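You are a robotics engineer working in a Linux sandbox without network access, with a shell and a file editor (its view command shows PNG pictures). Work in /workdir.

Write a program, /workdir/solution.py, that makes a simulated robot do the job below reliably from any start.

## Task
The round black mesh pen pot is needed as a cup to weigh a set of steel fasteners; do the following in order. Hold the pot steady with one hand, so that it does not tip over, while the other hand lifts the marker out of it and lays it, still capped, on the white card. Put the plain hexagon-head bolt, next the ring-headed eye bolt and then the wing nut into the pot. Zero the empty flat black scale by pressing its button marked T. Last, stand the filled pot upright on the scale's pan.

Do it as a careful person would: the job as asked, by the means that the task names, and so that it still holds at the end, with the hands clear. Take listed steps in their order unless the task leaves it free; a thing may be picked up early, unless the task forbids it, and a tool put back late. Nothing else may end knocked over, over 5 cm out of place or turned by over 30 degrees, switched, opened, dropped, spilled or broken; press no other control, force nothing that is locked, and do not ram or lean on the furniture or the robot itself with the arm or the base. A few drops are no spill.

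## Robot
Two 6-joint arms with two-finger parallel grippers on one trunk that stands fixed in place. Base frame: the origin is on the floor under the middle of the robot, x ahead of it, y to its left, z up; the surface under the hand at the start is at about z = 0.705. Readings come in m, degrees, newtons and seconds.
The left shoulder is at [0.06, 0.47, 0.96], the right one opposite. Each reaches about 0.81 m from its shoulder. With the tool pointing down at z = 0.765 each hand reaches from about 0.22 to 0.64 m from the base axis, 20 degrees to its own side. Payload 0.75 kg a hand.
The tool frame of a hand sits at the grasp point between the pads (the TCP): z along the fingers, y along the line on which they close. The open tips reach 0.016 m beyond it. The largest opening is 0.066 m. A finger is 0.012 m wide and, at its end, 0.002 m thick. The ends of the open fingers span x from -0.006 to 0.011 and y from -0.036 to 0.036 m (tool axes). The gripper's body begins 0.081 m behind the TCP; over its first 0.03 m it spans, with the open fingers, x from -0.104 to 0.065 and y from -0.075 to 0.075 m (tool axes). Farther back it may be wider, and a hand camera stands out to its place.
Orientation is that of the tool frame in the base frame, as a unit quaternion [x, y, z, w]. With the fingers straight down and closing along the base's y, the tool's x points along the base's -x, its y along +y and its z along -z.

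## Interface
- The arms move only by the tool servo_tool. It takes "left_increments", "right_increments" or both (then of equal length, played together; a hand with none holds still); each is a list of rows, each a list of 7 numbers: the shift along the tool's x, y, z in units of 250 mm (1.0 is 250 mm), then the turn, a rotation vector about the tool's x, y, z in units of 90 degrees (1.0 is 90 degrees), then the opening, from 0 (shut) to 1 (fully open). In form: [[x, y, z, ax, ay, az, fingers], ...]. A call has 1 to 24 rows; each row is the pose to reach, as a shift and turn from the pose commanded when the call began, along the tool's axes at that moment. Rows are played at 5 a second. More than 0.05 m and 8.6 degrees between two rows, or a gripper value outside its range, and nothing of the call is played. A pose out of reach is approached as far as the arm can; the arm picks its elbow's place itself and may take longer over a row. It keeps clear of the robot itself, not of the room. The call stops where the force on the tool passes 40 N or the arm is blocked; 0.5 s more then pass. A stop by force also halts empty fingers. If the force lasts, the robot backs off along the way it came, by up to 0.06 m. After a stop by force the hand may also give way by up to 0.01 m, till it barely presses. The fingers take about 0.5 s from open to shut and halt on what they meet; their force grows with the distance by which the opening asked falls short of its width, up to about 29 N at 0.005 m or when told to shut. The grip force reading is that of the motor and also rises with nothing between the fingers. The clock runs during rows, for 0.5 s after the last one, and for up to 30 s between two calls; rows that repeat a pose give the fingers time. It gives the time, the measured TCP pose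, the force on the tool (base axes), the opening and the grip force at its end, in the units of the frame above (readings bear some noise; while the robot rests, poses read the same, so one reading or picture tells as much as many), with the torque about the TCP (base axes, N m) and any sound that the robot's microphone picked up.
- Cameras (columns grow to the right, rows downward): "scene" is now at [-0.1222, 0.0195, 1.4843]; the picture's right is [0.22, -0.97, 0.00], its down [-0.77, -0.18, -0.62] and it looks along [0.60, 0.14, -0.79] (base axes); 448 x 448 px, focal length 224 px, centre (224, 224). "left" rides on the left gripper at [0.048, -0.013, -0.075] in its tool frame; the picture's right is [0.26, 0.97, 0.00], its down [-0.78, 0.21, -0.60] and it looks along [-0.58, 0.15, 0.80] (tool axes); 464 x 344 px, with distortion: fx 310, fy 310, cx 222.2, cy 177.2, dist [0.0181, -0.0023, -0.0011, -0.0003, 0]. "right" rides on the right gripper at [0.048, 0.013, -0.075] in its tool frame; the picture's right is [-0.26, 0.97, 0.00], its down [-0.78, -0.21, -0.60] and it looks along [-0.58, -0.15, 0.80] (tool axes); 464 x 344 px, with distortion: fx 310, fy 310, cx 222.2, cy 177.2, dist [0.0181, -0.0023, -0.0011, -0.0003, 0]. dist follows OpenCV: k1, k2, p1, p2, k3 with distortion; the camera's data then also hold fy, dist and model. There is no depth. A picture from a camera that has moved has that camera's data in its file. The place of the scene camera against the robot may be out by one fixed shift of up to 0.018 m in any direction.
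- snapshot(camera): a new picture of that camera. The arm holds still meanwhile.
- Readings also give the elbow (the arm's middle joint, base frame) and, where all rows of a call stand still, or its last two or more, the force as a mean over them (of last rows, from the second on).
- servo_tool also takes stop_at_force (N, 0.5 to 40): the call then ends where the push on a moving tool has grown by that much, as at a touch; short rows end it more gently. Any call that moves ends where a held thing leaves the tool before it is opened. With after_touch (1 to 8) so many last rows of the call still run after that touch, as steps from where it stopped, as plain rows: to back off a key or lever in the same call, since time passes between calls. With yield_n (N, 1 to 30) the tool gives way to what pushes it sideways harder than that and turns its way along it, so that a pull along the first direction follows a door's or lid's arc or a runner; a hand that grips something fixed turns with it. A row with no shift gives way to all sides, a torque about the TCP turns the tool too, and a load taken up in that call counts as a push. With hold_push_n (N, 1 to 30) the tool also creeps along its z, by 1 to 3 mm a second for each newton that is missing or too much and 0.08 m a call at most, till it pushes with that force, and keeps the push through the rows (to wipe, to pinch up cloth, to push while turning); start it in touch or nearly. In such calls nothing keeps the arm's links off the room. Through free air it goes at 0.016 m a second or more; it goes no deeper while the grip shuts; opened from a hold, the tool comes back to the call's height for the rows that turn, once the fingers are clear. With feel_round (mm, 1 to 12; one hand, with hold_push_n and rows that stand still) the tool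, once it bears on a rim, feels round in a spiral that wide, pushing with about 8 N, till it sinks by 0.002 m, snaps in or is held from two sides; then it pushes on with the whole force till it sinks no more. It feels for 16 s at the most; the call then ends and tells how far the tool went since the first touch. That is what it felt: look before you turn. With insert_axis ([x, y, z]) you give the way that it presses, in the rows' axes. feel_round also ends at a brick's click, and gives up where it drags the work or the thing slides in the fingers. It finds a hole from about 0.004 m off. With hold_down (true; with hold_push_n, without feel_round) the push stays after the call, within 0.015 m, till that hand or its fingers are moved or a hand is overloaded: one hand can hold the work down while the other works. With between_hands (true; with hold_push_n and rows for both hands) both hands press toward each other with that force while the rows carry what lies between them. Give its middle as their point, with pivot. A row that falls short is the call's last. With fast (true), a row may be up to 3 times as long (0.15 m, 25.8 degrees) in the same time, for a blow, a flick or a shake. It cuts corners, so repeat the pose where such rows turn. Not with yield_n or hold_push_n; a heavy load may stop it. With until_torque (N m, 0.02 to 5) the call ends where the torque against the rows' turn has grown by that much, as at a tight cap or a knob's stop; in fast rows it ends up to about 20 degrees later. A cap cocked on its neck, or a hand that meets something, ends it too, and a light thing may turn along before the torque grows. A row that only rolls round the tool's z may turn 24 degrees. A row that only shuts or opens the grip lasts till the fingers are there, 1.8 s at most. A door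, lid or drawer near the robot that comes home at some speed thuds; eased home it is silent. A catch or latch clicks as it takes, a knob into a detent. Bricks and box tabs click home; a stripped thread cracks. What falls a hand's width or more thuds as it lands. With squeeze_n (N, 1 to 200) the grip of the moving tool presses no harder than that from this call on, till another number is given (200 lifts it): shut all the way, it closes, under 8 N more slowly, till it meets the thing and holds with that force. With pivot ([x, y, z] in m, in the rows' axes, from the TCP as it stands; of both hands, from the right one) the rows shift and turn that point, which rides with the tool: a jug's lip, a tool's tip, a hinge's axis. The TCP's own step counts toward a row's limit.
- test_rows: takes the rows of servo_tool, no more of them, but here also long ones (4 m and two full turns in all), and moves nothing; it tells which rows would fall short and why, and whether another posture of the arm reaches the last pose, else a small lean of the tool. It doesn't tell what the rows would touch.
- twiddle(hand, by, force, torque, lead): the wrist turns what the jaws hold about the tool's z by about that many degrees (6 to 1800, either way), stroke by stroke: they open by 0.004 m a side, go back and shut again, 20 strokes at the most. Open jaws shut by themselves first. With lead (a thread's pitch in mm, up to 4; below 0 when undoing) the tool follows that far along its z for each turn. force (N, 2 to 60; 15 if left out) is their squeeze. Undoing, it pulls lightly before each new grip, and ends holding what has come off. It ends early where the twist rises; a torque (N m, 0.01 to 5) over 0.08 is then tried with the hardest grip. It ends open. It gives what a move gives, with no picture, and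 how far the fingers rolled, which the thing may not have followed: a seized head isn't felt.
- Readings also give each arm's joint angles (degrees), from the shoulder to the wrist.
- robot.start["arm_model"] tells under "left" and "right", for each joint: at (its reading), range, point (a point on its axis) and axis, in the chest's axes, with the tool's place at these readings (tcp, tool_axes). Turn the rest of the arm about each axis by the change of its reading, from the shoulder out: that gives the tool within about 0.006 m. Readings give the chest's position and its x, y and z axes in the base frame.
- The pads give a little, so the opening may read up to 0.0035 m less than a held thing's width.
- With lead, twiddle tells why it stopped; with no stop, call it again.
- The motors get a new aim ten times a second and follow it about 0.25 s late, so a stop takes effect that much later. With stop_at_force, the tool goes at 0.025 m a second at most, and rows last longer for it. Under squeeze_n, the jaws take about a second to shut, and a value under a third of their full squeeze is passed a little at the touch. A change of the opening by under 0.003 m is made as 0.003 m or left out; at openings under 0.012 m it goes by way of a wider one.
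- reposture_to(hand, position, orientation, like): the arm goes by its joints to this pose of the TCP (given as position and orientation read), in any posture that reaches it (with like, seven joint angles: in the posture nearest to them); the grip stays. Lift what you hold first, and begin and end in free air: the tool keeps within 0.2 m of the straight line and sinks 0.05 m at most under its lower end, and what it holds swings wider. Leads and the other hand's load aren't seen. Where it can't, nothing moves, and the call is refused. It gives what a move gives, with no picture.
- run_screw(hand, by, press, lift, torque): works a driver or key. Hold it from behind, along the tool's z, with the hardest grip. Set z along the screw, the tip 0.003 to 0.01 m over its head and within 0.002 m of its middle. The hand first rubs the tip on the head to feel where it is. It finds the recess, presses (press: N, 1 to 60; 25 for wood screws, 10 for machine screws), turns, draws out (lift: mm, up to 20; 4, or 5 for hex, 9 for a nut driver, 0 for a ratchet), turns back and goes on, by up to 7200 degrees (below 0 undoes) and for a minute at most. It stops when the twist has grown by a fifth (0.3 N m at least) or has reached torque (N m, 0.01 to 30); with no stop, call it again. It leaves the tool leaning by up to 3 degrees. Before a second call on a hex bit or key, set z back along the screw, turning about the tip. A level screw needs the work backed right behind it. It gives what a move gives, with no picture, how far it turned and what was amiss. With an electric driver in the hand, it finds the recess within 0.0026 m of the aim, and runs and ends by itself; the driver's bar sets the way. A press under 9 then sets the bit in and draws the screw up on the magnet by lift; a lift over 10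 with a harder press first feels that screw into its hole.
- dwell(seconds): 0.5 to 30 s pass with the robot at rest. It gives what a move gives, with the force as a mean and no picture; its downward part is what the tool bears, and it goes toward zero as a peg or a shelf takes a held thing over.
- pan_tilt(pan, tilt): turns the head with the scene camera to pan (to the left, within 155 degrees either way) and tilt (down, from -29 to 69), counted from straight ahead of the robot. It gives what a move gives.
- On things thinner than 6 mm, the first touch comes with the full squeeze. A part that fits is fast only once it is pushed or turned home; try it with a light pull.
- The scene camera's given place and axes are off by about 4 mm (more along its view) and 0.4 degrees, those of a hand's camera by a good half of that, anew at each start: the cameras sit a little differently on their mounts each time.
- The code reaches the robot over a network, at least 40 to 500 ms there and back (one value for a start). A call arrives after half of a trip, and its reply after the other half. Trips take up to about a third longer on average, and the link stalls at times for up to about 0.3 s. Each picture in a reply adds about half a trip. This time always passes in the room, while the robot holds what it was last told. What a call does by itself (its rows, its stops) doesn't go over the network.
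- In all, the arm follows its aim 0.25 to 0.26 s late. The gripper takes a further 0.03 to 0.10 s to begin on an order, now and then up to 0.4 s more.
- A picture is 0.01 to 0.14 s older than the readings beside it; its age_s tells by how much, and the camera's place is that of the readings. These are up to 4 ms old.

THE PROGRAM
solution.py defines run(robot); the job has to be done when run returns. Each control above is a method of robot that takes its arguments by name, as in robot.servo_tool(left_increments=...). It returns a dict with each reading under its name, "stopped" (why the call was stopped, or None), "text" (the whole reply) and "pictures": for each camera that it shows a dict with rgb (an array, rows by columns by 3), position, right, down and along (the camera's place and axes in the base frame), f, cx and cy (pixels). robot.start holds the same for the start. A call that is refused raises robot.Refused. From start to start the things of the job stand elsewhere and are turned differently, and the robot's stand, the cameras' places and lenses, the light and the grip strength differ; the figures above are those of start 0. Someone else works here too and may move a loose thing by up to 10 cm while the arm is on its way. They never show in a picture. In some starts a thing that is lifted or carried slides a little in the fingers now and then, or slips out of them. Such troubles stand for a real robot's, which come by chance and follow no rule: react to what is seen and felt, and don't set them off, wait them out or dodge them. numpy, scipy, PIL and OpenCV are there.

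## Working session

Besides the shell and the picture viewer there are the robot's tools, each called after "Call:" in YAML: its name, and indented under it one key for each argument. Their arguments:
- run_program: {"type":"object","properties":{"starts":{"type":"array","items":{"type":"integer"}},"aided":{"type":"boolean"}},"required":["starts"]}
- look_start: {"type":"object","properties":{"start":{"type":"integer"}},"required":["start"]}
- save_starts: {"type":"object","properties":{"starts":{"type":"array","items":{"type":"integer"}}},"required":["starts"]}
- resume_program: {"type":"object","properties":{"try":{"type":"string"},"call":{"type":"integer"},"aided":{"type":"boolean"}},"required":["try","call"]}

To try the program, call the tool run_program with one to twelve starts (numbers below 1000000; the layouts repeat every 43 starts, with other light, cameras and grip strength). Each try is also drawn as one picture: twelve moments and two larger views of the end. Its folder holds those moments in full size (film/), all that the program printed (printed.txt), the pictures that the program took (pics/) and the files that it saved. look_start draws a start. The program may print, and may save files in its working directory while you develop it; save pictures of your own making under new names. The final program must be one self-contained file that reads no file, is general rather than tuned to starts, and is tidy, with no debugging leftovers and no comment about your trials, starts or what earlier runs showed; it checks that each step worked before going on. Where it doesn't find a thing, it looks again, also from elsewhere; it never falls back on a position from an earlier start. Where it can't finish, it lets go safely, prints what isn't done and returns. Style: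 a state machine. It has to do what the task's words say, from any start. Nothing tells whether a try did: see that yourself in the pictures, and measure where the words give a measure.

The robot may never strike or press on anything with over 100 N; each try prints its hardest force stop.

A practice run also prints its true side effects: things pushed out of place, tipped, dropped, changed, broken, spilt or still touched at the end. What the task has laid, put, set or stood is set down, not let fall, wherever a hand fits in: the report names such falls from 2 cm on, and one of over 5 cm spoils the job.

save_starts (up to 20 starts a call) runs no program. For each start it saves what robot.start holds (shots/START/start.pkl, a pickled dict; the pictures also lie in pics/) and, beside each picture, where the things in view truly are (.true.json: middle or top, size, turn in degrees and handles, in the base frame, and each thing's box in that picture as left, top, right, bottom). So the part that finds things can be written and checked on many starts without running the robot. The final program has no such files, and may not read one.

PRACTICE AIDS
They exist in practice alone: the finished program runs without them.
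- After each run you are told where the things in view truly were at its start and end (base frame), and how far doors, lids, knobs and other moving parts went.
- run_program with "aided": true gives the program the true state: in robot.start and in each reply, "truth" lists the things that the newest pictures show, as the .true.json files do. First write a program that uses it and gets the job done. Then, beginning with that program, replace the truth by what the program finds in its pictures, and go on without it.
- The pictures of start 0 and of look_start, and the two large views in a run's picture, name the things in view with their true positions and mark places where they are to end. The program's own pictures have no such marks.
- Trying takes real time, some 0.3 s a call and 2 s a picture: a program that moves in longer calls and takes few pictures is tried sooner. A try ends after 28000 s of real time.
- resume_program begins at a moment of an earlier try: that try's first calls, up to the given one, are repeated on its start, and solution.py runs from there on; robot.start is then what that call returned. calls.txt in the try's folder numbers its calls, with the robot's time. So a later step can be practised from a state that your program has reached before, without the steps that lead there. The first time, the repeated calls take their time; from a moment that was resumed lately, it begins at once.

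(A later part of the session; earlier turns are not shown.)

Call:
run_program:
  starts: [369,326,334,352]
  aided: true

```text
start 369: the program ran to its end; ended at 310 s after 120 calls; force stops 0; side effects: none; picture: runs/038_start369/film.png
truly, at the start (base frame, m): pen pot middle [0.45, 0.05, 0.754], turned -90.0 degrees; marker middle [0.439, 0.05, 0.768], turned -180.0 degrees; test card middle [0.223, 0.089, 0.706], turned -66.0 degrees; bolt middle [0.287, -0.049, 0.714], turned -125.0 degrees; eye bolt middle [0.401, -0.064, 0.709], turned 128.0 degrees; wing nut middle [0.688, 0.188, 0.715], turned -41.0 degrees; parts scale pan top [0.438, 0.28, 0.723], turned -90.0 degrees; marker cap middle [0.419, 0.05, 0.816], turned -180.0 degrees; parts scale middle [0.42, 0.28, 0.714], turned -90.0 degrees; scanner power key middle [0.498, -0.211, 0.775], slid to -0.0 (shut 0.0, open 0.002); scanner scan key middle [0.538, -0.211, 0.775], slid to -0.0 (shut 0.0, open 0.002); laptop enter key middle [0.742, 0.36, 0.738], slid to -0.0 (shut 0.0, open 0.002); battery latch middle [0.705, -0.206, 0.811], turned to 0.0 degrees (shut 0.0, open 90.0); red scanner panel middle [0.62, -0.251, 0.755], turned -90.0 degrees; laptop middle [0.714, 0.468, 0.725], turned -87.0 degrees; laptop space key middle [0.698, 0.495, 0.738], slid to -0.0 (shut 0.0, open 0.002)
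truly, at the end (base frame, m): pen pot middle [0.45, 0.05, 0.754], turned -90.0 degrees; test card middle [0.223, 0.089, 0.706], turned -66.0 degrees; bolt middle [0.287, -0.049, 0.714], turned -125.0 degrees; eye bolt middle [0.401, -0.064, 0.709], turned 128.0 degrees; parts scale tare button middle [0.334, 0.225, 0.724], slid to -0.0 (shut 0.0, open 0.002); parts scale pan top [0.438, 0.28, 0.723], turned -90.0 degrees; parts scale middle [0.42, 0.28, 0.714], turned -90.0 degrees; scanner power key middle [0.498, -0.211, 0.775], slid to -0.0 (shut 0.0, open 0.002); lens shutter middle [0.607, -0.376, 0.742], slid to 0.0 (shut 0.0, open 0.034)
truly, parts that move: scanner power key slides from 0 (shut) to 2 (open) mm: -0 at the start, -0 to -0 on the way, -0 at the end; scanner scan key slides from 0 (shut) to 2 (open) mm: -0 at the start, -0 to -0 on the way, -0 at the end; laptop enter key slides from 0 (shut) to 2 (open) mm: -0 at the start, -0 to -0 on the way, -0 at the end; battery latch turns from 0 (shut) to 90 (open) degrees: 0 at the start, 0 to 0 on the way, 0 at the end; laptop space key slides from 0 (shut) to 2 (open) mm: -0 at the start, -0 to -0 on the way, -0 at the end; parts scale tare button slides from 0 (shut) to 2 (open) mm: -0 at the start, -0 to -0 on the way, -0 at the end; laptop lid turns from 0 (shut) to 110 (open) degrees: 110.2 at the start, 110.2 to 110.2 on the way, 110.2 at the end; laptop escape key slides from 0 (shut) to 2 (open) mm: -0 at the start, -0 to -0 on the way, -0 at the end
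found 0 off 2 pics 4
pics 0 [ 0.127 -0.272  0.705]
HOLD_POT: the left hand has no way to take the marker to the card
pics 9 None
HOLD_POT: the card cannot be found
pics 10 [0.227 0.085 0.705]
Not done: the marker is not on the card; the bolt is not in the pot; the eye bolt is not in the pot; the wing nut is not in the pot; the scale is not zeroed; the pot is not on the scale
calls 121 pics 56 cpu 70 moves 0

start 326: the program ran to its end; ended at 242 s after 91 calls; force stops 0; side effects: none; picture: runs/038_start326/film.png
truly, at the start (base frame, m): pen pot middle [0.45, 0.05, 0.754], turned -90.0 degrees; marker middle [0.439, 0.05, 0.768], turned -180.0 degrees; test card middle [0.223, 0.089, 0.706], turned -66.0 degrees; bolt middle [0.287, -0.049, 0.714], turned -125.0 degrees; eye bolt middle [0.401, -0.064, 0.709], turned 128.0 degrees; wing nut middle [0.688, 0.188, 0.715], turned -41.0 degrees; parts scale pan top [0.438, 0.28, 0.723], turned -90.0 degrees; marker cap middle [0.419, 0.05, 0.816], turned -180.0 degrees; parts scale middle [0.42, 0.28, 0.714], turned -90.0 degrees; scanner power key middle [0.498, -0.211, 0.775], slid to -0.0 (shut 0.0, open 0.002); scanner scan key middle [0.538, -0.211, 0.775], slid to -0.0 (shut 0.0, open 0.002)
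truly, at the end (base frame, m): pen pot middle [0.45, 0.05, 0.754], turned -90.0 degrees; marker middle [0.439, 0.05, 0.768], turned -180.0 degrees; test card middle [0.223, 0.089, 0.706], turned -66.0 degrees; bolt middle [0.287, -0.049, 0.714], turned -125.0 degrees; eye bolt middle [0.401, -0.064, 0.709], turned 128.0 degrees; wing nut middle [0.688, 0.188, 0.715], turned -41.0 degrees; parts scale tare button middle [0.334, 0.225, 0.724], slid to -0.0 (shut 0.0, open 0.002); parts scale pan top [0.438, 0.28, 0.723], turned -90.0 degrees; parts scale middle [0.42, 0.28, 0.714], turned -90.0 degrees; scanner power key middle [0.498, -0.211, 0.775], slid to -0.0 (shut 0.0, open 0.002); lens shutter middle [0.607, -0.376, 0.742], slid to 0.0 (shut 0.0, open 0.034)
truly, parts that move: scanner power key slides from 0 (shut) to 2 (open) mm: -0 at the start, -0 to -0 on the way, -0 at the end; scanner scan key slides from 0 (shut) to 2 (open) mm: -0 at the start, -0 to -0 on the way, -0 at the end; parts scale tare button slides from 0 (shut) to 2 (open) mm: -0 at the start, -0 to -0 on the way, -0 at the end; laptop space key slides from 0 (shut) to 2 (open) mm: -0 at the start, -0 to -0 on the way, -0 at the end; laptop lid turns from 0 (shut) to 110 (open) degrees: 110.2 at the start, 110.2 to 110.2 on the way, 110.2 at the end; laptop enter key slides from 0 (shut) to 2 (open) mm: -0 at the start, -0 to -0 on the way, -0 at the end; lens shutter slides from 0 (shut) to 34 (open) mm: 0 at the start, 0 to 0 on the way, 0 at the end
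found 0 off 2 pics 4
pics 0 [ 0.127 -0.272  0.705]
HOLD_POT: the left hand has no way to take the marker to the card
pics 9 None
HOLD_POT: the card cannot be found
pics 2 [0.226 0.086 0.705]
Not done: the marker is not on the card; the bolt is not in the pot; the eye bolt is not in the pot; the wing nut is not in the pot; the scale is not zeroed; the pot is not on the scale
calls 92 pics 42 cpu 55 moves 0

start 334: the program ran to its end; ended at 250 s after 90 calls; force stops 0; side effects: none; picture: runs/038_start334/film.png
truly, at the start (base frame, m): pen pot middle [0.45, 0.05, 0.754], turned -90.0 degrees; marker middle [0.439, 0.05, 0.768], turned -180.0 degrees; test card middle [0.255, 0.103, 0.706], turned -123.0 degrees; eye bolt middle [0.484, -0.049, 0.709], turned 62.0 degrees; wing nut middle [0.593, 0.126, 0.715], turned -79.0 degrees; parts scale pan top [0.438, 0.28, 0.723], turned -90.0 degrees; marker cap middle [0.419, 0.05, 0.816], turned -180.0 degrees; scanner power key middle [0.498, -0.211, 0.775], slid to -0.0 (shut 0.0, open 0.002); scanner scan key middle [0.538, -0.211, 0.775], slid to -0.0 (shut 0.0, open 0.002); parts scale middle [0.42, 0.28, 0.714], turned -90.0 degrees; battery latch middle [0.705, -0.206, 0.811], turned to 0.0 degrees (shut 0.0, open 90.0); red scanner panel middle [0.62, -0.251, 0.755], turned -90.0 degrees; laptop enter key middle [0.742, 0.36, 0.738], slid to -0.0 (shut 0.0, open 0.002); laptop space key middle [0.698, 0.496, 0.738], slid to -0.0 (shut 0.0, open 0.002); laptop middle [0.714, 0.468, 0.725], turned -87.0 degrees; battery pack middle [0.725, -0.206, 0.789], turned -90.0 degrees
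truly, at the end (base frame, m): pen pot middle [0.45, 0.05, 0.754], turned -90.0 degrees; marker middle [0.439, 0.05, 0.768], turned -180.0 degrees; test card middle [0.255, 0.103, 0.706], turned -123.0 degrees; eye bolt middle [0.484, -0.049, 0.709], turned 62.0 degrees; wing nut middle [0.593, 0.126, 0.715], turned -79.0 degrees; parts scale tare button middle [0.334, 0.225, 0.724], slid to -0.0 (shut 0.0, open 0.002); parts scale pan top [0.438, 0.28, 0.723], turned -90.0 degrees; parts scale middle [0.42, 0.28, 0.714], turned -90.0 degrees; scanner power key middle [0.498, -0.211, 0.775], slid to -0.0 (shut 0.0, open 0.002); lens shutter middle [0.607, -0.376, 0.742], slid to 0.0 (shut 0.0, open 0.034)
truly, parts that move: scanner power key slides from 0 (shut) to 2 (open) mm: -0 at the start, -0 to -0 on the way, -0 at the end; scanner scan key slides from 0 (shut) to 2 (open) mm: -0 at the start, -0 to -0 on the way, -0 at the end; battery latch turns from 0 (shut) to 90 (open) degrees: 0 at the start, 0 to 0 on the way, 0 at the end; laptop enter key slides from 0 (shut) to 2 (open) mm: -0 at the start, -0 to -0 on the way, -0 at the end; laptop space key slides from 0 (shut) to 2 (open) mm: -0 at the start, -0 to -0 on the way, -0 at the end; parts scale tare button slides from 0 (shut) to 2 (open) mm: -0 at the start, -0 to -0 on the way, -0 at the end; laptop lid turns from 0 (shut) to 110 (open) degrees: 110.2 at the start, 110.2 to 110.2 on the way, 110.2 at the end; laptop power key slides from 0 (shut) to 2 (open) mm: -0 at the start, -0 to -0 on the way, -0 at the end
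found 0 off 1 pics 6
pics 0 [ 0.127 -0.272  0.705]
HOLD_POT: the left hand has no way to take the marker to the card
pics 9 None
HOLD_POT: the card cannot be found
pics 2 [0.253 0.103 0.705]
Not done: the marker is not on the card; the bolt is not in the pot; the eye bolt is not in the pot; the wing nut is not in the pot; the scale is not zeroed; the pot is not on the scale
calls 91 pics 40 cpu 52 moves 0

start 352: the program ran to its end; ended at 283 s after 115 calls; force stops 0; side effects: none; picture: runs/038_start352/film.png
truly, at the start (base frame, m): pen pot middle [0.45, 0.05, 0.754], turned -90.0 degrees; marker middle [0.439, 0.05, 0.768], turned -180.0 degrees; test card middle [0.243, 0.065, 0.706], turned 103.0 degrees; bolt middle [0.336, 0.069, 0.714], turned -63.0 degrees; eye bolt middle [0.37, -0.173, 0.709], turned -70.0 degrees; wing nut middle [0.686, 0.193, 0.715], turned 10.0 degrees; parts scale pan top [0.438, 0.28, 0.723], turned -90.0 degrees; marker cap middle [0.419, 0.05, 0.816], turned -180.0 degrees; parts scale middle [0.42, 0.28, 0.714], turned -90.0 degrees; scanner scan key middle [0.538, -0.211, 0.775], slid to -0.0 (shut 0.0, open 0.002); battery latch middle [0.705, -0.206, 0.811], turned to 0.0 degrees (shut 0.0, open 90.0); red scanner panel middle [0.62, -0.251, 0.755], turned -90.0 degrees
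truly, at the end (base frame, m): pen pot middle [0.45, 0.05, 0.754], turned -90.0 degrees; marker middle [0.439, 0.05, 0.768], turned -180.0 degrees; test card middle [0.243, 0.065, 0.706], turned 103.0 degrees; bolt middle [0.336, 0.069, 0.714], turned -63.0 degrees; eye bolt middle [0.37, -0.173, 0.709], turned -70.0 degrees; parts scale tare button middle [0.334, 0.225, 0.724], slid to -0.0 (shut 0.0, open 0.002); parts scale pan top [0.438, 0.28, 0.723], turned -90.0 degrees; parts scale middle [0.42, 0.28, 0.714], turned -90.0 degrees; scanner power key middle [0.498, -0.211, 0.775], slid to -0.0 (shut 0.0, open 0.002); lens shutter middle [0.607, -0.376, 0.742], slid to 0.0 (shut 0.0, open 0.034)
truly, parts that move: scanner scan key slides from 0 (shut) to 2 (open) mm: -0 at the start, -0 to -0 on the way, -0 at the end; battery latch turns from 0 (shut) to 90 (open) degrees: 0 at the start, 0 to 0 on the way, 0 at the end; parts scale tare button slides from 0 (shut) to 2 (open) mm: -0 at the start, -0 to -0 on the way, -0 at the end; laptop space key slides from 0 (shut) to 2 (open) mm: -0 at the start, -0 to -0 on the way, -0 at the end; laptop lid turns from 0 (shut) to 110 (open) degrees: 110.2 at the start, 110.2 to 110.2 on the way, 110.2 at the end; scanner power key slides from 0 (shut) to 2 (open) mm: -0 at the start, -0 to -0 on the way, -0 at the end; laptop enter key slides from 0 (shut) to 2 (open) mm: -0 at the start, -0 to -0 on the way, -0 at the end; laptop power key slides from 0 (shut) to 2 (open) mm: -0 at the start, -0 to -0 on the way, -0 at the end
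found 0 off 0 pics 4
pics 0 [ 0.127 -0.272  0.705]
HOLD_POT: the left hand has no way to take the marker to the card
pics 9 None
HOLD_POT: the card cannot be found
pics 20 [0.248 0.064 0.705]
Not done: the marker is not on the card; the bolt is not in the pot; the eye bolt is not in the pot; the wing nut is not in the pot; the scale is not zeroed; the pot is not on the scale
calls 116 pics 56 cpu 66 moves 0
```

```bash
cd /workdir; cat parts/p1_geometry.py parts/p4a_fasteners.py parts/p4b_marker.py
```

```text
"""Weigh three steel fasteners in a mesh pen pot, with two soft arms and their cameras.

The program is a state machine (see Job). It first calibrates each arm and its camera against the
things on the table, then looks again before every grip and checks every step by sight or by feel.
Lengths are in metres, angles in radians, places in the base frame.
"""
import itertools
from collections import Counter, namedtuple
from contextlib import suppress
from enum import Enum

import cv2
import numpy as np
from scipy.ndimage import distance_transform_edt, gaussian_filter, map_coordinates
from scipy.optimize import least_squares
from scipy.signal import fftconvolve
from scipy.spatial.transform import Rotation

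DEG = np.pi / 180
UP = np.array([0.0, 0.0, 1.0])
SIDES = ("left", "right")

# ---------------------------------------------------------------------------------------------
# Sizes of the things and of the robot
# ---------------------------------------------------------------------------------------------

TABLE = 0.705
POT_RADIUS, POT_INSIDE, POT_HEIGHT, POT_FLOOR = 0.040, 0.036, 0.098, 0.003
SCALE_HALF, SCALE_HEIGHT = (0.110, 0.085), 0.018   # the scale's x runs from its display to its back
DISPLAY_AT, DISPLAY_HALF = (-0.086, 0.0), (0.013, 0.031)
BUTTON_AT, BUTTON_HEIGHT = (-0.086, -0.055), 0.021
PAN_AT = (0.018, 0.0)
CARD_HALF, CARD_HEIGHT = (0.0635, 0.038), 0.002
MARKER_LENGTH, MARKER_RADIUS, LABEL_END = 0.136, 0.009, 0.110

SHOULDER = {"left": np.array([0.06, 0.47, 0.96]), "right": np.array([0.06, -0.47, 0.96])}
UPPER_ARM, UPPER_BEND, FOREARM, HAND = 0.30584, 0.19579, 0.3, 0.1997
JOINT_LOW = np.array([-96, -60, 27, -160, 14, -165]) * DEG   # clear of the stops, of the
JOINT_HIGH = np.array([96, 68, 165, 160, 121, 165]) * DEG    # straight elbow and straight wrist
STRETCHED = 48 * DEG   # with the elbow straighter than this, friction alone can read as a hard push
DECK_FRONT, DECK_TOP = 0.185, 0.835
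FULL_OPENING, TIP = 0.066, 0.016

# A shut finger, section by section along the tool's z: z, x from, x to, y from, y to.
FINGER = np.array([[0.016, -0.002, 0.0085, 0.000, 0.003],
                   [0.004, -0.006, 0.011, 0.001, 0.008],
                   [-0.008, -0.010, 0.013, 0.002, 0.013],
                   [-0.020, -0.015, 0.0155, 0.003, 0.018],
                   [-0.032, -0.020, 0.018, 0.004, 0.022],
                   [-0.048, -0.027, 0.023, 0.005, 0.027],
                   [-0.060, -0.034, 0.034, 0.005, 0.029],
                   [-0.079, -0.036, 0.036, 0.005, 0.029]])
FINGER_END = np.array([0.003, 0.0, TIP])
# Edges of a fully open finger that stand out in its own camera's picture: from, to, toward the free side.
FINGER_EDGES = np.array([[(-0.0025, 0.0334, 0.0131), (-0.0131, 0.0362, -0.0164), (-1, -1, 0)],
                         [(0.0062, 0.0331, 0.0160), (0.0004, 0.0331, 0.0160), (0, -1, 0)],
                         [(0.0087, 0.0372, 0.0131), (0.0124, 0.0452, -0.0056), (1, 0, 1)]])
# The gripper's body as boxes in the tool frame: rail, upper mount, camera, wrist.
BODY = np.array([[[-0.040, -0.078, -0.135], [0.040, 0.078, -0.079]],
                 [[-0.106, -0.030, -0.150], [-0.040, 0.030, -0.079]],
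                 [[0.030, -0.028, -0.098], [0.066, 0.028, -0.068]],
                 [[-0.045, -0.035, -0.225], [0.035, 0.035, -0.135]]])
LINK_RADIUS = 0.04
CAMERA_AT = {"left": np.array([0.048, -0.013, -0.075]), "right": np.array([0.048, 0.013, -0.075])}


# ---------------------------------------------------------------------------------------------
# Geometry; the functions take single values or whole arrays of candidates
# ---------------------------------------------------------------------------------------------

def unit(v):
    v = np.asarray(v, float)
    return v / np.maximum(np.linalg.norm(v, axis=-1, keepdims=True), 1e-12)


def dot(a, b):
    return (a * b).sum(-1)


def level_distance(a, b=0.0):
    return np.linalg.norm((a - b)[..., :2], axis=-1)


def heading(angle):
    return np.stack([np.cos(angle), np.sin(angle), np.zeros_like(angle, float)], -1)


def turn(axis, angle):
    """Rotation matrices about the x (0), y (1) or z (2) axis."""
    angle = np.asarray(angle, float)
    i, j = (axis + 1) % 3, (axis + 2) % 3
    R = np.zeros(angle.shape + (3, 3))
    R[..., axis, axis] = 1
    R[..., i, i] = R[..., j, j] = np.cos(angle)
    R[..., j, i] = np.sin(angle)
    R[..., i, j] = -np.sin(angle)
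    return R


def spin(vector):
    return Rotation.from_rotvec(vector).as_matrix()


def spin_of(R):
    return Rotation.from_matrix(R).as_rotvec()


def flip(R):
    return np.swapaxes(R, -1, -2)


def apply(R, v):
    return np.einsum("...ij,...j->...i", R, v)


def place(p, R, points):
    """Points given in the frames (p, R), in the base frame."""
    return points @ flip(R) + np.asarray(p)[..., None, :]


def tool_frame(z, y):
    """Tool axes with the fingers along z, closing as nearly along y as that allows."""
    z = unit(z)
    y = unit(y - z * dot(y, z)[..., None])
    return np.stack([np.cross(y, z), y, z], -1)


def choices(*values):
    """Every combination of the values, as one array for each of them."""
    return [a.ravel() for a in np.meshgrid(*values, indexing="ij")]


def pointing_down(yaw, lean, azimuth):
    """Tool axes with the fingers down, turned by yaw and then leant about a level axis."""
    return spin(lean[:, None] * heading(azimuth)) @ turn(2, yaw) @ np.diag([-1.0, 1.0, -1.0])


def arm_points(side, q):
    """Elbow, wrist, TCP and tool axes at the joint angles q."""
    q = np.moveaxis(np.asarray(q, float), -1, 0)
    waist = turn(2, q[0])
    elbow = SHOULDER[side] + UPPER_ARM * (waist @ turn(1, q[1] + UPPER_BEND))[..., 2]
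    forearm = waist @ turn(1, q[1] + q[2])
    wrist = elbow + FOREARM * forearm[..., 2]
    R = forearm @ turn(2, q[3]) @ turn(1, q[4]) @ turn(2, q[5])
    return elbow, wrist, wrist + HAND * R[..., 2], R


def forward(side, q):
    return arm_points(side, q)[2:]


def inverse(side, p, R):
    """Joint angles for a tool pose, with the elbow up; out of reach they stretch toward it."""
    w = p - HAND * R[..., 2] - SHOULDER[side]
    bend = np.arccos(np.clip((dot(w, w) - UPPER_ARM ** 2 - FOREARM ** 2) / (2 * UPPER_ARM * FOREARM), -1, 1))
    waist = np.arctan2(w[..., 1], w[..., 0])
    upper = (np.arctan2(np.hypot(w[..., 0], w[..., 1]), w[..., 2])
             - np.arctan2(FOREARM * np.sin(bend), UPPER_ARM + FOREARM * np.cos(bend)))
    M = flip(turn(2, waist) @ turn(1, upper + bend)) @ R
    return np.stack([waist, upper - UPPER_BEND, bend + UPPER_BEND, np.arctan2(M[..., 1, 2], M[..., 0, 2]),
                     np.arccos(np.clip(M[..., 2, 2], -1, 1)), np.arctan2(M[..., 2, 1], -M[..., 2, 0])], -1)


def joint_margin(q):
    return np.minimum(q - JOINT_LOW, JOINT_HIGH - q).min(-1)


def shoulder_distances(points):
    return np.array([level_distance(points, SHOULDER[side]) for side in SIDES])


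def finger_corners(opening):
    """Corners of both fingers' sections in the tool frame: finger, section, corner, xyz."""
    return np.array([[[(x, sign * (y + opening / 2), s[0]) for x in s[1:3] for y in s[3:5]] for s in FINGER]
                     for sign in (-1, 1)])


def finger_points(opening):
    """Points that cover both fingers closely, in the tool frame."""
    corners = finger_corners(opening)
    corners = np.concatenate([corners, (corners[:, :, :2] + corners[:, :, 2:]) / 2], 2)
    return np.concatenate([corners, (corners[:, 1:] + corners[:, :-1]) / 2], 1).reshape(-1, 3)


def box_surface(low, high, spacing):
    axes = [np.linspace(a, b, int(np.ceil((b - a) / spacing)) + 1) for a, b in zip(low, high)]
    points = np.stack(choices(*axes), -1)
    return points[(np.isclose(points, low) | np.isclose(points, high)).any(1)]


BODY_POINTS = np.vstack([box_surface(low, high, 0.03) for low, high in BODY])


def hand_points(opening):
    return np.vstack([finger_corners(opening).reshape(-1, 3), BODY_POINTS])


# Obstacles are functions that give the distance from points to their surface.

def box(p, R, low, high):
    middle, half = (np.add(low, high)) / 2, np.subtract(high, low) / 2

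    def distance(points):
        d = np.abs((points - p) @ R - middle) - half
        return np.linalg.norm(np.maximum(d, 0), axis=-1) + np.minimum(d.max(-1), 0)
    return distance


def capsule(a, b, radius):
    def distance(points):
        along = np.clip((points - a) @ (b - a) / ((b - a) @ (b - a)), 0, 1)
        return np.linalg.norm(points - a - along[..., None] * (b - a), axis=-1) - radius
    return distance


def tube(foot, inner, outer, height):
    def distance(points):
        r = level_distance(points, foot)
        aside, above = np.maximum(r - outer, inner - r), points[..., 2] - foot[2] - height
        return np.hypot(np.maximum(aside, 0), np.maximum(above, 0)) + np.minimum(np.maximum(aside, above), 0)
    return distance


def table_top(points):
    return points[..., 2] - TABLE


DECK = box(np.zeros(3), np.eye(3), (-0.3, -0.62, 0.7), (DECK_FRONT, 0.62, DECK_TOP))


def arm_obstacles(side, q, opening):
    elbow, wrist, p, R = arm_points(side, q)
    corners = finger_corners(opening)
    fingers = [corners[:, i:j + 1].reshape(-1, 3) for i, j in ((0, 2), (2, 4), (4, 7))]
    return ([box(p, R, low, high) for low, high in BODY] + [box(p, R, f.min(0), f.max(0)) for f in fingers]
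            + [capsule(SHOULDER[side], elbow, LINK_RADIUS), capsule(elbow, wrist, LINK_RADIUS)])


def gap(points, obstacles):
    """The least distance between each set of points and the obstacles."""
    return np.min([obstacle(points).min(-1) for obstacle in obstacles], axis=0)


def arm_gap(side, q, points, obstacles):
    """The least distance between the obstacles and the forearm with the given points of the hand."""
    elbow, wrist, p, R = arm_points(side, q)
    forearm = elbow[..., None, :] + np.linspace(0, 1, 7)[:, None] * (wrist - elbow)[..., None, :]
    return np.minimum(gap(place(p, R, points), obstacles), gap(forearm, obstacles) - LINK_RADIUS)


def shortfall(value, wanted):
    """A cost that is 0 where the value is as large as wanted and 1 where it is 0."""
    return np.maximum(1 - value / wanted, 0) ** 2
# ---------------------------------------------------------------------------------------------
# Small things that lie on the table, found by their silhouettes
# ---------------------------------------------------------------------------------------------

def rod(a, b, radius, sides=8):
    """Corners of a round bar from a to b."""
    frame = tool_frame(np.subtract(b, a), np.array([0.0, 0.6, 0.8]))
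    circle = ring(radius, 0.0, sides)[0] @ frame.T
    return np.vstack([circle + a, circle + b])


def wing(sign):
    edge = np.array([(0.005, 0.002), (0.012, 0.006), (0.019, 0.013), (0.018, 0.018), (0.014, 0.019), (0.005, 0.009)])
    return np.array([(sign * x, y, z) for x, z in edge for y in (-0.0015, 0.0015)])


EYE = ring(0.012, 0.004, 10)[0] + (-0.0265, 0, 0)
WING_NUT = [rod((0, 0, 0), (0, 0, 0.009), 0.0065), wing(-1), wing(1)]
# Each shape is a list of convex solids; x runs from a bolt's head to its tip.
SHAPES = {
    "bolt": [rod((-0.029, 0, 0.0085), (-0.022, 0, 0.0085), 0.009), rod((-0.022, 0, 0.008), (0.029, 0, 0.005), 0.005)],
    "eye bolt": [rod(a, b, 0.004, 6) for a, b in zip(EYE, np.roll(EYE, 1, 0))]
                + [rod((-0.013, 0, 0.004), (0.0425, 0, 0.004), 0.004)],
    "wing nut": WING_NUT,
    "tipped wing nut": [solid @ turn(0, 90 * DEG) + (0, -0.0045, 0.0065) for solid in WING_NUT],
    "marker": [rod((x, 0, MARKER_RADIUS), (x + MARKER_LENGTH / 4, 0, MARKER_RADIUS), MARKER_RADIUS)
               for x in MARKER_LENGTH * np.arange(-2, 2) / 4],
}
FASTENERS = ("bolt", "eye bolt", "wing nut")
FORMS = (*FASTENERS, "tipped wing nut")
SHAPE_LEVEL = 0.006


def corners_of(thing):
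    return place(thing.p, thing.axes, np.vstack(SHAPES[thing.form]))


def silhouette(form, yaw, slant, cell):
    """A shape as seen along a slanting ray, on the level SHAPE_LEVEL, in cells around its middle."""
    half = int((np.abs(np.vstack(SHAPES[form])).max() + 0.014 * np.linalg.norm(slant)) / cell) + 3
    image = np.zeros((4 * half + 2,) * 2, np.uint8)
    for solid in SHAPES[form]:
        points = solid @ turn(2, yaw).T
        cells = (points[:, :2] + (points[:, 2:] - SHAPE_LEVEL) * slant) / cell + half
        cv2.fillConvexPoly(image, cv2.convexHull(np.round(16 * cells[:, ::-1] + 4).astype(np.int32)), 255, shift=3)
    return cv2.resize(image, None, fx=0.5, fy=0.5, interpolation=cv2.INTER_AREA).astype(np.float32) / 255


class Oddness:
    """How far each cell of a picture's plan view differs from the bare table round it, from 0 to 1.

    Steel is lighter, darker and bluer than the table. Pixels marked hidden show other known things.
    """

    def __init__(self, view, grid, hidden):
        self.grid, self.eye = grid, view.pose()[0]
        logs = np.log(cv2.GaussianBlur(view.rgb.astype(np.float32), (0, 0), 0.5) + 8)
        layers = [45 * logs.mean(2), 200 * (logs[..., 2] - logs[..., 0]) + 128, 200 * view.shade, 255 * hidden]
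        top, valid = view.plan(np.dstack(layers).astype(np.float32), grid, TABLE + SHAPE_LEVEL)
        usual = cv2.medianBlur(np.clip(top[..., :3] + 0.5, 0, 255).astype(np.uint8), 31)
        light = (top[..., 0] - usual[..., 0]) / 45
        blue = (cv2.GaussianBlur(top[..., 1], (0, 0), 0.8) - usual[..., 1]) / 200
        dark = cv2.morphologyEx((top[..., 2] < 115).astype(np.uint8), cv2.MORPH_OPEN, disc(7))
        valid &= (cv2.dilate(dark, disc(4)) == 0) & (top[..., 3] < 1) & (usual[..., 2] > 125)
        odd = np.clip(np.hypot(light / 0.2, np.maximum(blue, 0) / 0.06) - 0.4, 0, 1)
        front_edge = cv2.morphologyEx((odd > 0.5).astype(np.uint8), cv2.MORPH_OPEN, np.ones((1, 101)))
        front_edge[grid.points(0.0)[..., 0] > DECK_FRONT + 0.02] = 0
        self.valid = valid & (cv2.dilate(front_edge, disc(2)) == 0)
        self.odd = odd * self.valid
        self.glints = (blue > 0.025) & (top[..., 2] > 150) & self.valid

    def slant(self, xy):
        return (xy - self.eye[:2]) / (self.eye[2] - TABLE)

    def match(self, form, turns, chosen, least_shown=0.8):
        """The place and turn in which a shape best covers the chosen odd cells; its score is the overlap."""
        rows, columns = np.nonzero(chosen)
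        low = np.maximum((rows.min() - 20, columns.min() - 20), 0)
        part = np.s_[low[0]:rows.max() + 20, low[1]:columns.max() + 20]
        odd, valid = (self.odd * chosen)[part].astype(np.float32), self.valid[part].astype(np.float32)
        slant = self.slant(self.grid.at((rows.mean(), columns.mean())))

        def fit(yaw):
            shape = silhouette(form, yaw, slant, self.grid.cell)
            common, shown = (cv2.filter2D(image, -1, shape, borderType=cv2.BORDER_CONSTANT) for image in (odd, valid))
            overlap = 2 * common / (odd.sum() + np.maximum(shown, least_shown * shape.sum()))
            i = np.unravel_index(overlap.argmax(), overlap.shape)
            return Thing(form, self.grid.at(low + i), yaw, overlap[i])

        rough = max(map(fit, turns), key=lambda thing: thing.score)
        return max(map(fit, rough.yaw + np.arange(-8, 9, 2) * DEG), key=lambda thing: thing.score)

    def blobs(self):
        """Patches of odd cells that have a fastener's size and glint."""
        patches = cv2.dilate((cv2.GaussianBlur(self.odd, (0, 0), 1.2) > 0.6).astype(np.uint8), disc(3))
        count, labels, stats, middles = cv2.connectedComponentsWithStats(patches)
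        for label in range(1, count):
            if (200 < stats[label, 4] < 2600 and stats[label, 2:4].max() < 115
                    and np.linalg.norm(self.slant(self.grid.at(middles[label][::-1]))) < 1.2
                    and self.glints[labels == label].sum() >= 6):
                yield labels == label

    def fasteners(self):
        found = []
        for blob in self.blobs():
            around = (cv2.dilate(blob.astype(np.uint8), disc(8)) > 0) & ~blob
            bare = (self.valid & (self.odd < 0.3))[around].mean()
            if bare > 0.5:
                matches = [self.match(form, np.arange(0, 360, 12) * DEG, blob) for form in FORMS]
                # Seen aslant, an upright wing nut looks much like a tipped one, and it is the likelier.
                found.append(max(matches, key=lambda thing: thing.score - 0.1 * (thing.form != thing.name)))
                found[-1].whole = self.valid[blob].all() and bare > 0.7
        return found

    def follow(self, fastener):
        """The best match for a fastener near its known place; None if that place is out of sight."""
        shape = silhouette(fastener.form, fastener.yaw, self.slant(fastener.p[:2]), self.grid.cell)
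        shift = np.round((fastener.p[:2] - self.grid.low) / self.grid.cell - len(shape) // 2)
        cells = cv2.warpAffine(shape, np.c_[np.eye(2), shift[::-1]], self.grid.shape[::-1]) > 0.5
        if self.valid[cells].mean() < 0.5:
            return None
        return self.match(fastener.form, [fastener.yaw], cv2.dilate(cells.astype(np.uint8), disc(10)) > 0, 0.5)


def covered_floor(view, pot):
    """The share of the pot's plain floor that things in it cover, in a picture from above."""
    grid, level = Grid.around(pot.p, POT_INSIDE, 0.001), pot.p[2] + POT_FLOOR + 0.003
    top, valid = view.plan(np.log(view.shade + 0.02), grid, level)
    cells, eye = grid.points(level) - pot.p, view.pose()[0] - pot.p
    at_rim = cells + (eye - cells) * (POT_HEIGHT - cells[..., 2:]) / (eye[2] - cells[..., 2:])
    floor = valid & (np.maximum(level_distance(cells), level_distance(at_rim) - 0.004) < POT_INSIDE - 0.005)
    rough = cv2.morphologyEx(top, cv2.MORPH_GRADIENT, disc(1)) > 0.07
    covered = cv2.morphologyEx(rough.astype(np.uint8), cv2.MORPH_CLOSE, disc(2))[floor]
    return covered.mean() if len(covered) > 2000 else None
# ---------------------------------------------------------------------------------------------
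# The marker, found by its dark silhouette
# ---------------------------------------------------------------------------------------------

class Marker:
    """The marker's upper (or any) end, and the direction from its other end toward that one."""

    def __init__(self, top, axis, score):
        self.top, self.axis, self.score = top, axis, score

    def point(self, depth):
        return self.top - np.multiply.outer(depth, self.axis)

    @property
    def middle(self):
        return self.point(MARKER_LENGTH / 2)

    def moved(self, shift):
        return Marker(self.top + shift, self.axis, self.score)

    def corners(self):
        return np.vstack([rod(*self.point(MARKER_LENGTH * np.array([k, k + 1]) / 4), MARKER_RADIUS) for k in range(4)])

    def obstacle(self):
        return capsule(self.point(0.004), self.point(MARKER_LENGTH - 0.004), MARKER_RADIUS + 0.001)


# The marker's edges: depth from the cap's end, angle round it from the camera's side, and the way
# to the bright side (outward, along the axis). They are its flanks, its end and its stripes.
MARKER_EDGES = np.array(
    [(depth, angle, 1, 0) for depth in np.r_[3:41:5, 72:106:5] / 1000 for angle in (-90, 90)]
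    + [(0, angle, 1, 1) for angle in np.linspace(105, 255, 6)]
    + [(depth, angle, 0, way) for depth, way in ((0.043, -1), (0.0665, 1), (LABEL_END, -1))
       for angle in (-45, -15, 15, 45)])


def marker_contrast(views, tops, axes, step):
    """For each supposed marker, the contrast summed along its visible edges, and their length."""
    depth, angle, out, along = MARKER_EDGES.T[..., None]
    total, length = 0, 0
    for view in views:
        pose = view.pose()
        side = np.cross(axes, unit(pose[0] - tops))
        radial = np.cos(angle * DEG) * np.cross(unit(side), axes)[:, None] + np.sin(angle * DEG) * unit(side)[:, None]
        radial[dot(axes, pose[0] - tops) < 0] *= np.where(depth == 0, -1, 1)
        points = tops[:, None] - depth * axes[:, None] + MARKER_RADIUS * radial
        ray, bright = unit(points - pose[0]), out * radial + along * axes[:, None]
        bright = unit(bright - ray * dot(bright, ray)[..., None])
        outside, inside = (view.project(points + sign * step * bright, pose) for sign in (1, -1))
        shade = cv2.GaussianBlur(view.shade, (0, 0), 0.4 * step / view.pixel_size(tops[0]))
        light, dark = sample(shade, outside), sample(shade, inside)
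        foreshortening = np.where(along.T == 0, np.linalg.norm(side, axis=1)[:, None], 1)
        weight = view.clear(outside) * view.clear(inside) * foreshortening
        total = total + (np.clip((light - dark) / (dark + 0.1), -0.2, 0.45) * weight).sum(1)
        length = length + weight.sum(1)
    return total, length


def best_marker(views, poses, guesses, spread):
    """The best of the guessed values for poses(), improved by a search that narrows step by step."""
    def ranked(guesses, step):
        total, length = marker_contrast(views, *poses(guesses), step)
        return guesses[np.argsort(0.05 * length - total)]

    random = np.random.default_rng(0)
    best = ranked(guesses, 0.004)[:8]
    for share, step in ((1.0, 0.003), (0.6, 0.0025), (0.4, 0.002), (0.2, 0.002)):
        guesses = np.repeat(best, 40, 0)
        best = ranked(guesses + share * np.multiply(spread, random.normal(size=guesses.shape)), step)[:8]
    tops, axes = poses(best[:1])
    total, length = marker_contrast(views, tops, axes, 0.0025)
    return Marker(tops[0], axes[0], total[0] / max(length[0], 20))


def marker_in_pot(views, pot):
    """The marker as it stands on the pot's floor and leans on its rim."""
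    def poses(x):
        foot = np.c_[x[:, :2], np.full(len(x), POT_FLOOR + 0.004)]
        foot[:, :2] *= np.minimum(1, 0.029 / np.maximum(np.linalg.norm(x[:, :2], axis=1), 1e-6))[:, None]
        axis = unit(np.clip(x[:, 3:], 0.022, 0.029) * heading(x[:, 2]) + POT_HEIGHT * UP - foot)
        return pot.p + foot + MARKER_LENGTH * axis, axis

    span = np.linspace(-0.024, 0.024, 7)
    guesses = np.stack(choices(span, span, np.arange(0, 360, 6) * DEG, [0.025]), -1)
    return best_marker(views, poses, guesses, (0.004, 0.004, 4 * DEG, 0.0015))


def marker_lying(view, near=None):
    """The marker as it lies on the table or the card."""
    def poses(x):
        axis = heading(x[:, 2])
        return np.c_[x[:, :2], np.full(len(x), TABLE + 0.01)] + MARKER_LENGTH / 2 * axis, axis

    guesses = [(*guess.point(along, 0)[:2], guess.yaw + half) for guess in outline_guesses(view, "marker", near, 4)
               for half in (0, np.pi) for along in np.arange(-0.03, 0.031, 0.003)]
    marker = best_marker([view], poses, np.array(guesses), (0.003, 0.003, 2 * DEG))
    # Its two dark stretches are of one length, but the cap is the darker.
    lines = marker.point(np.add.outer((0.005, 0.072), np.arange(8) / 220))
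    lanes = lines[..., None, :] + np.outer(np.linspace(-0.006, 0.006, 5), np.cross(marker.axis, UP))
    cap, label = np.median(sample(view.shade, view.project(lanes)).min(-1), 1)
    if cap > label:
        marker = Marker(marker.point(LABEL_END), -marker.axis, marker.score)
    score = marker.score if max(cap, label) < 0.7 else 0.0
    return Thing("marker", marker.middle, np.arctan2(marker.axis[1], marker.axis[0]), score)
```

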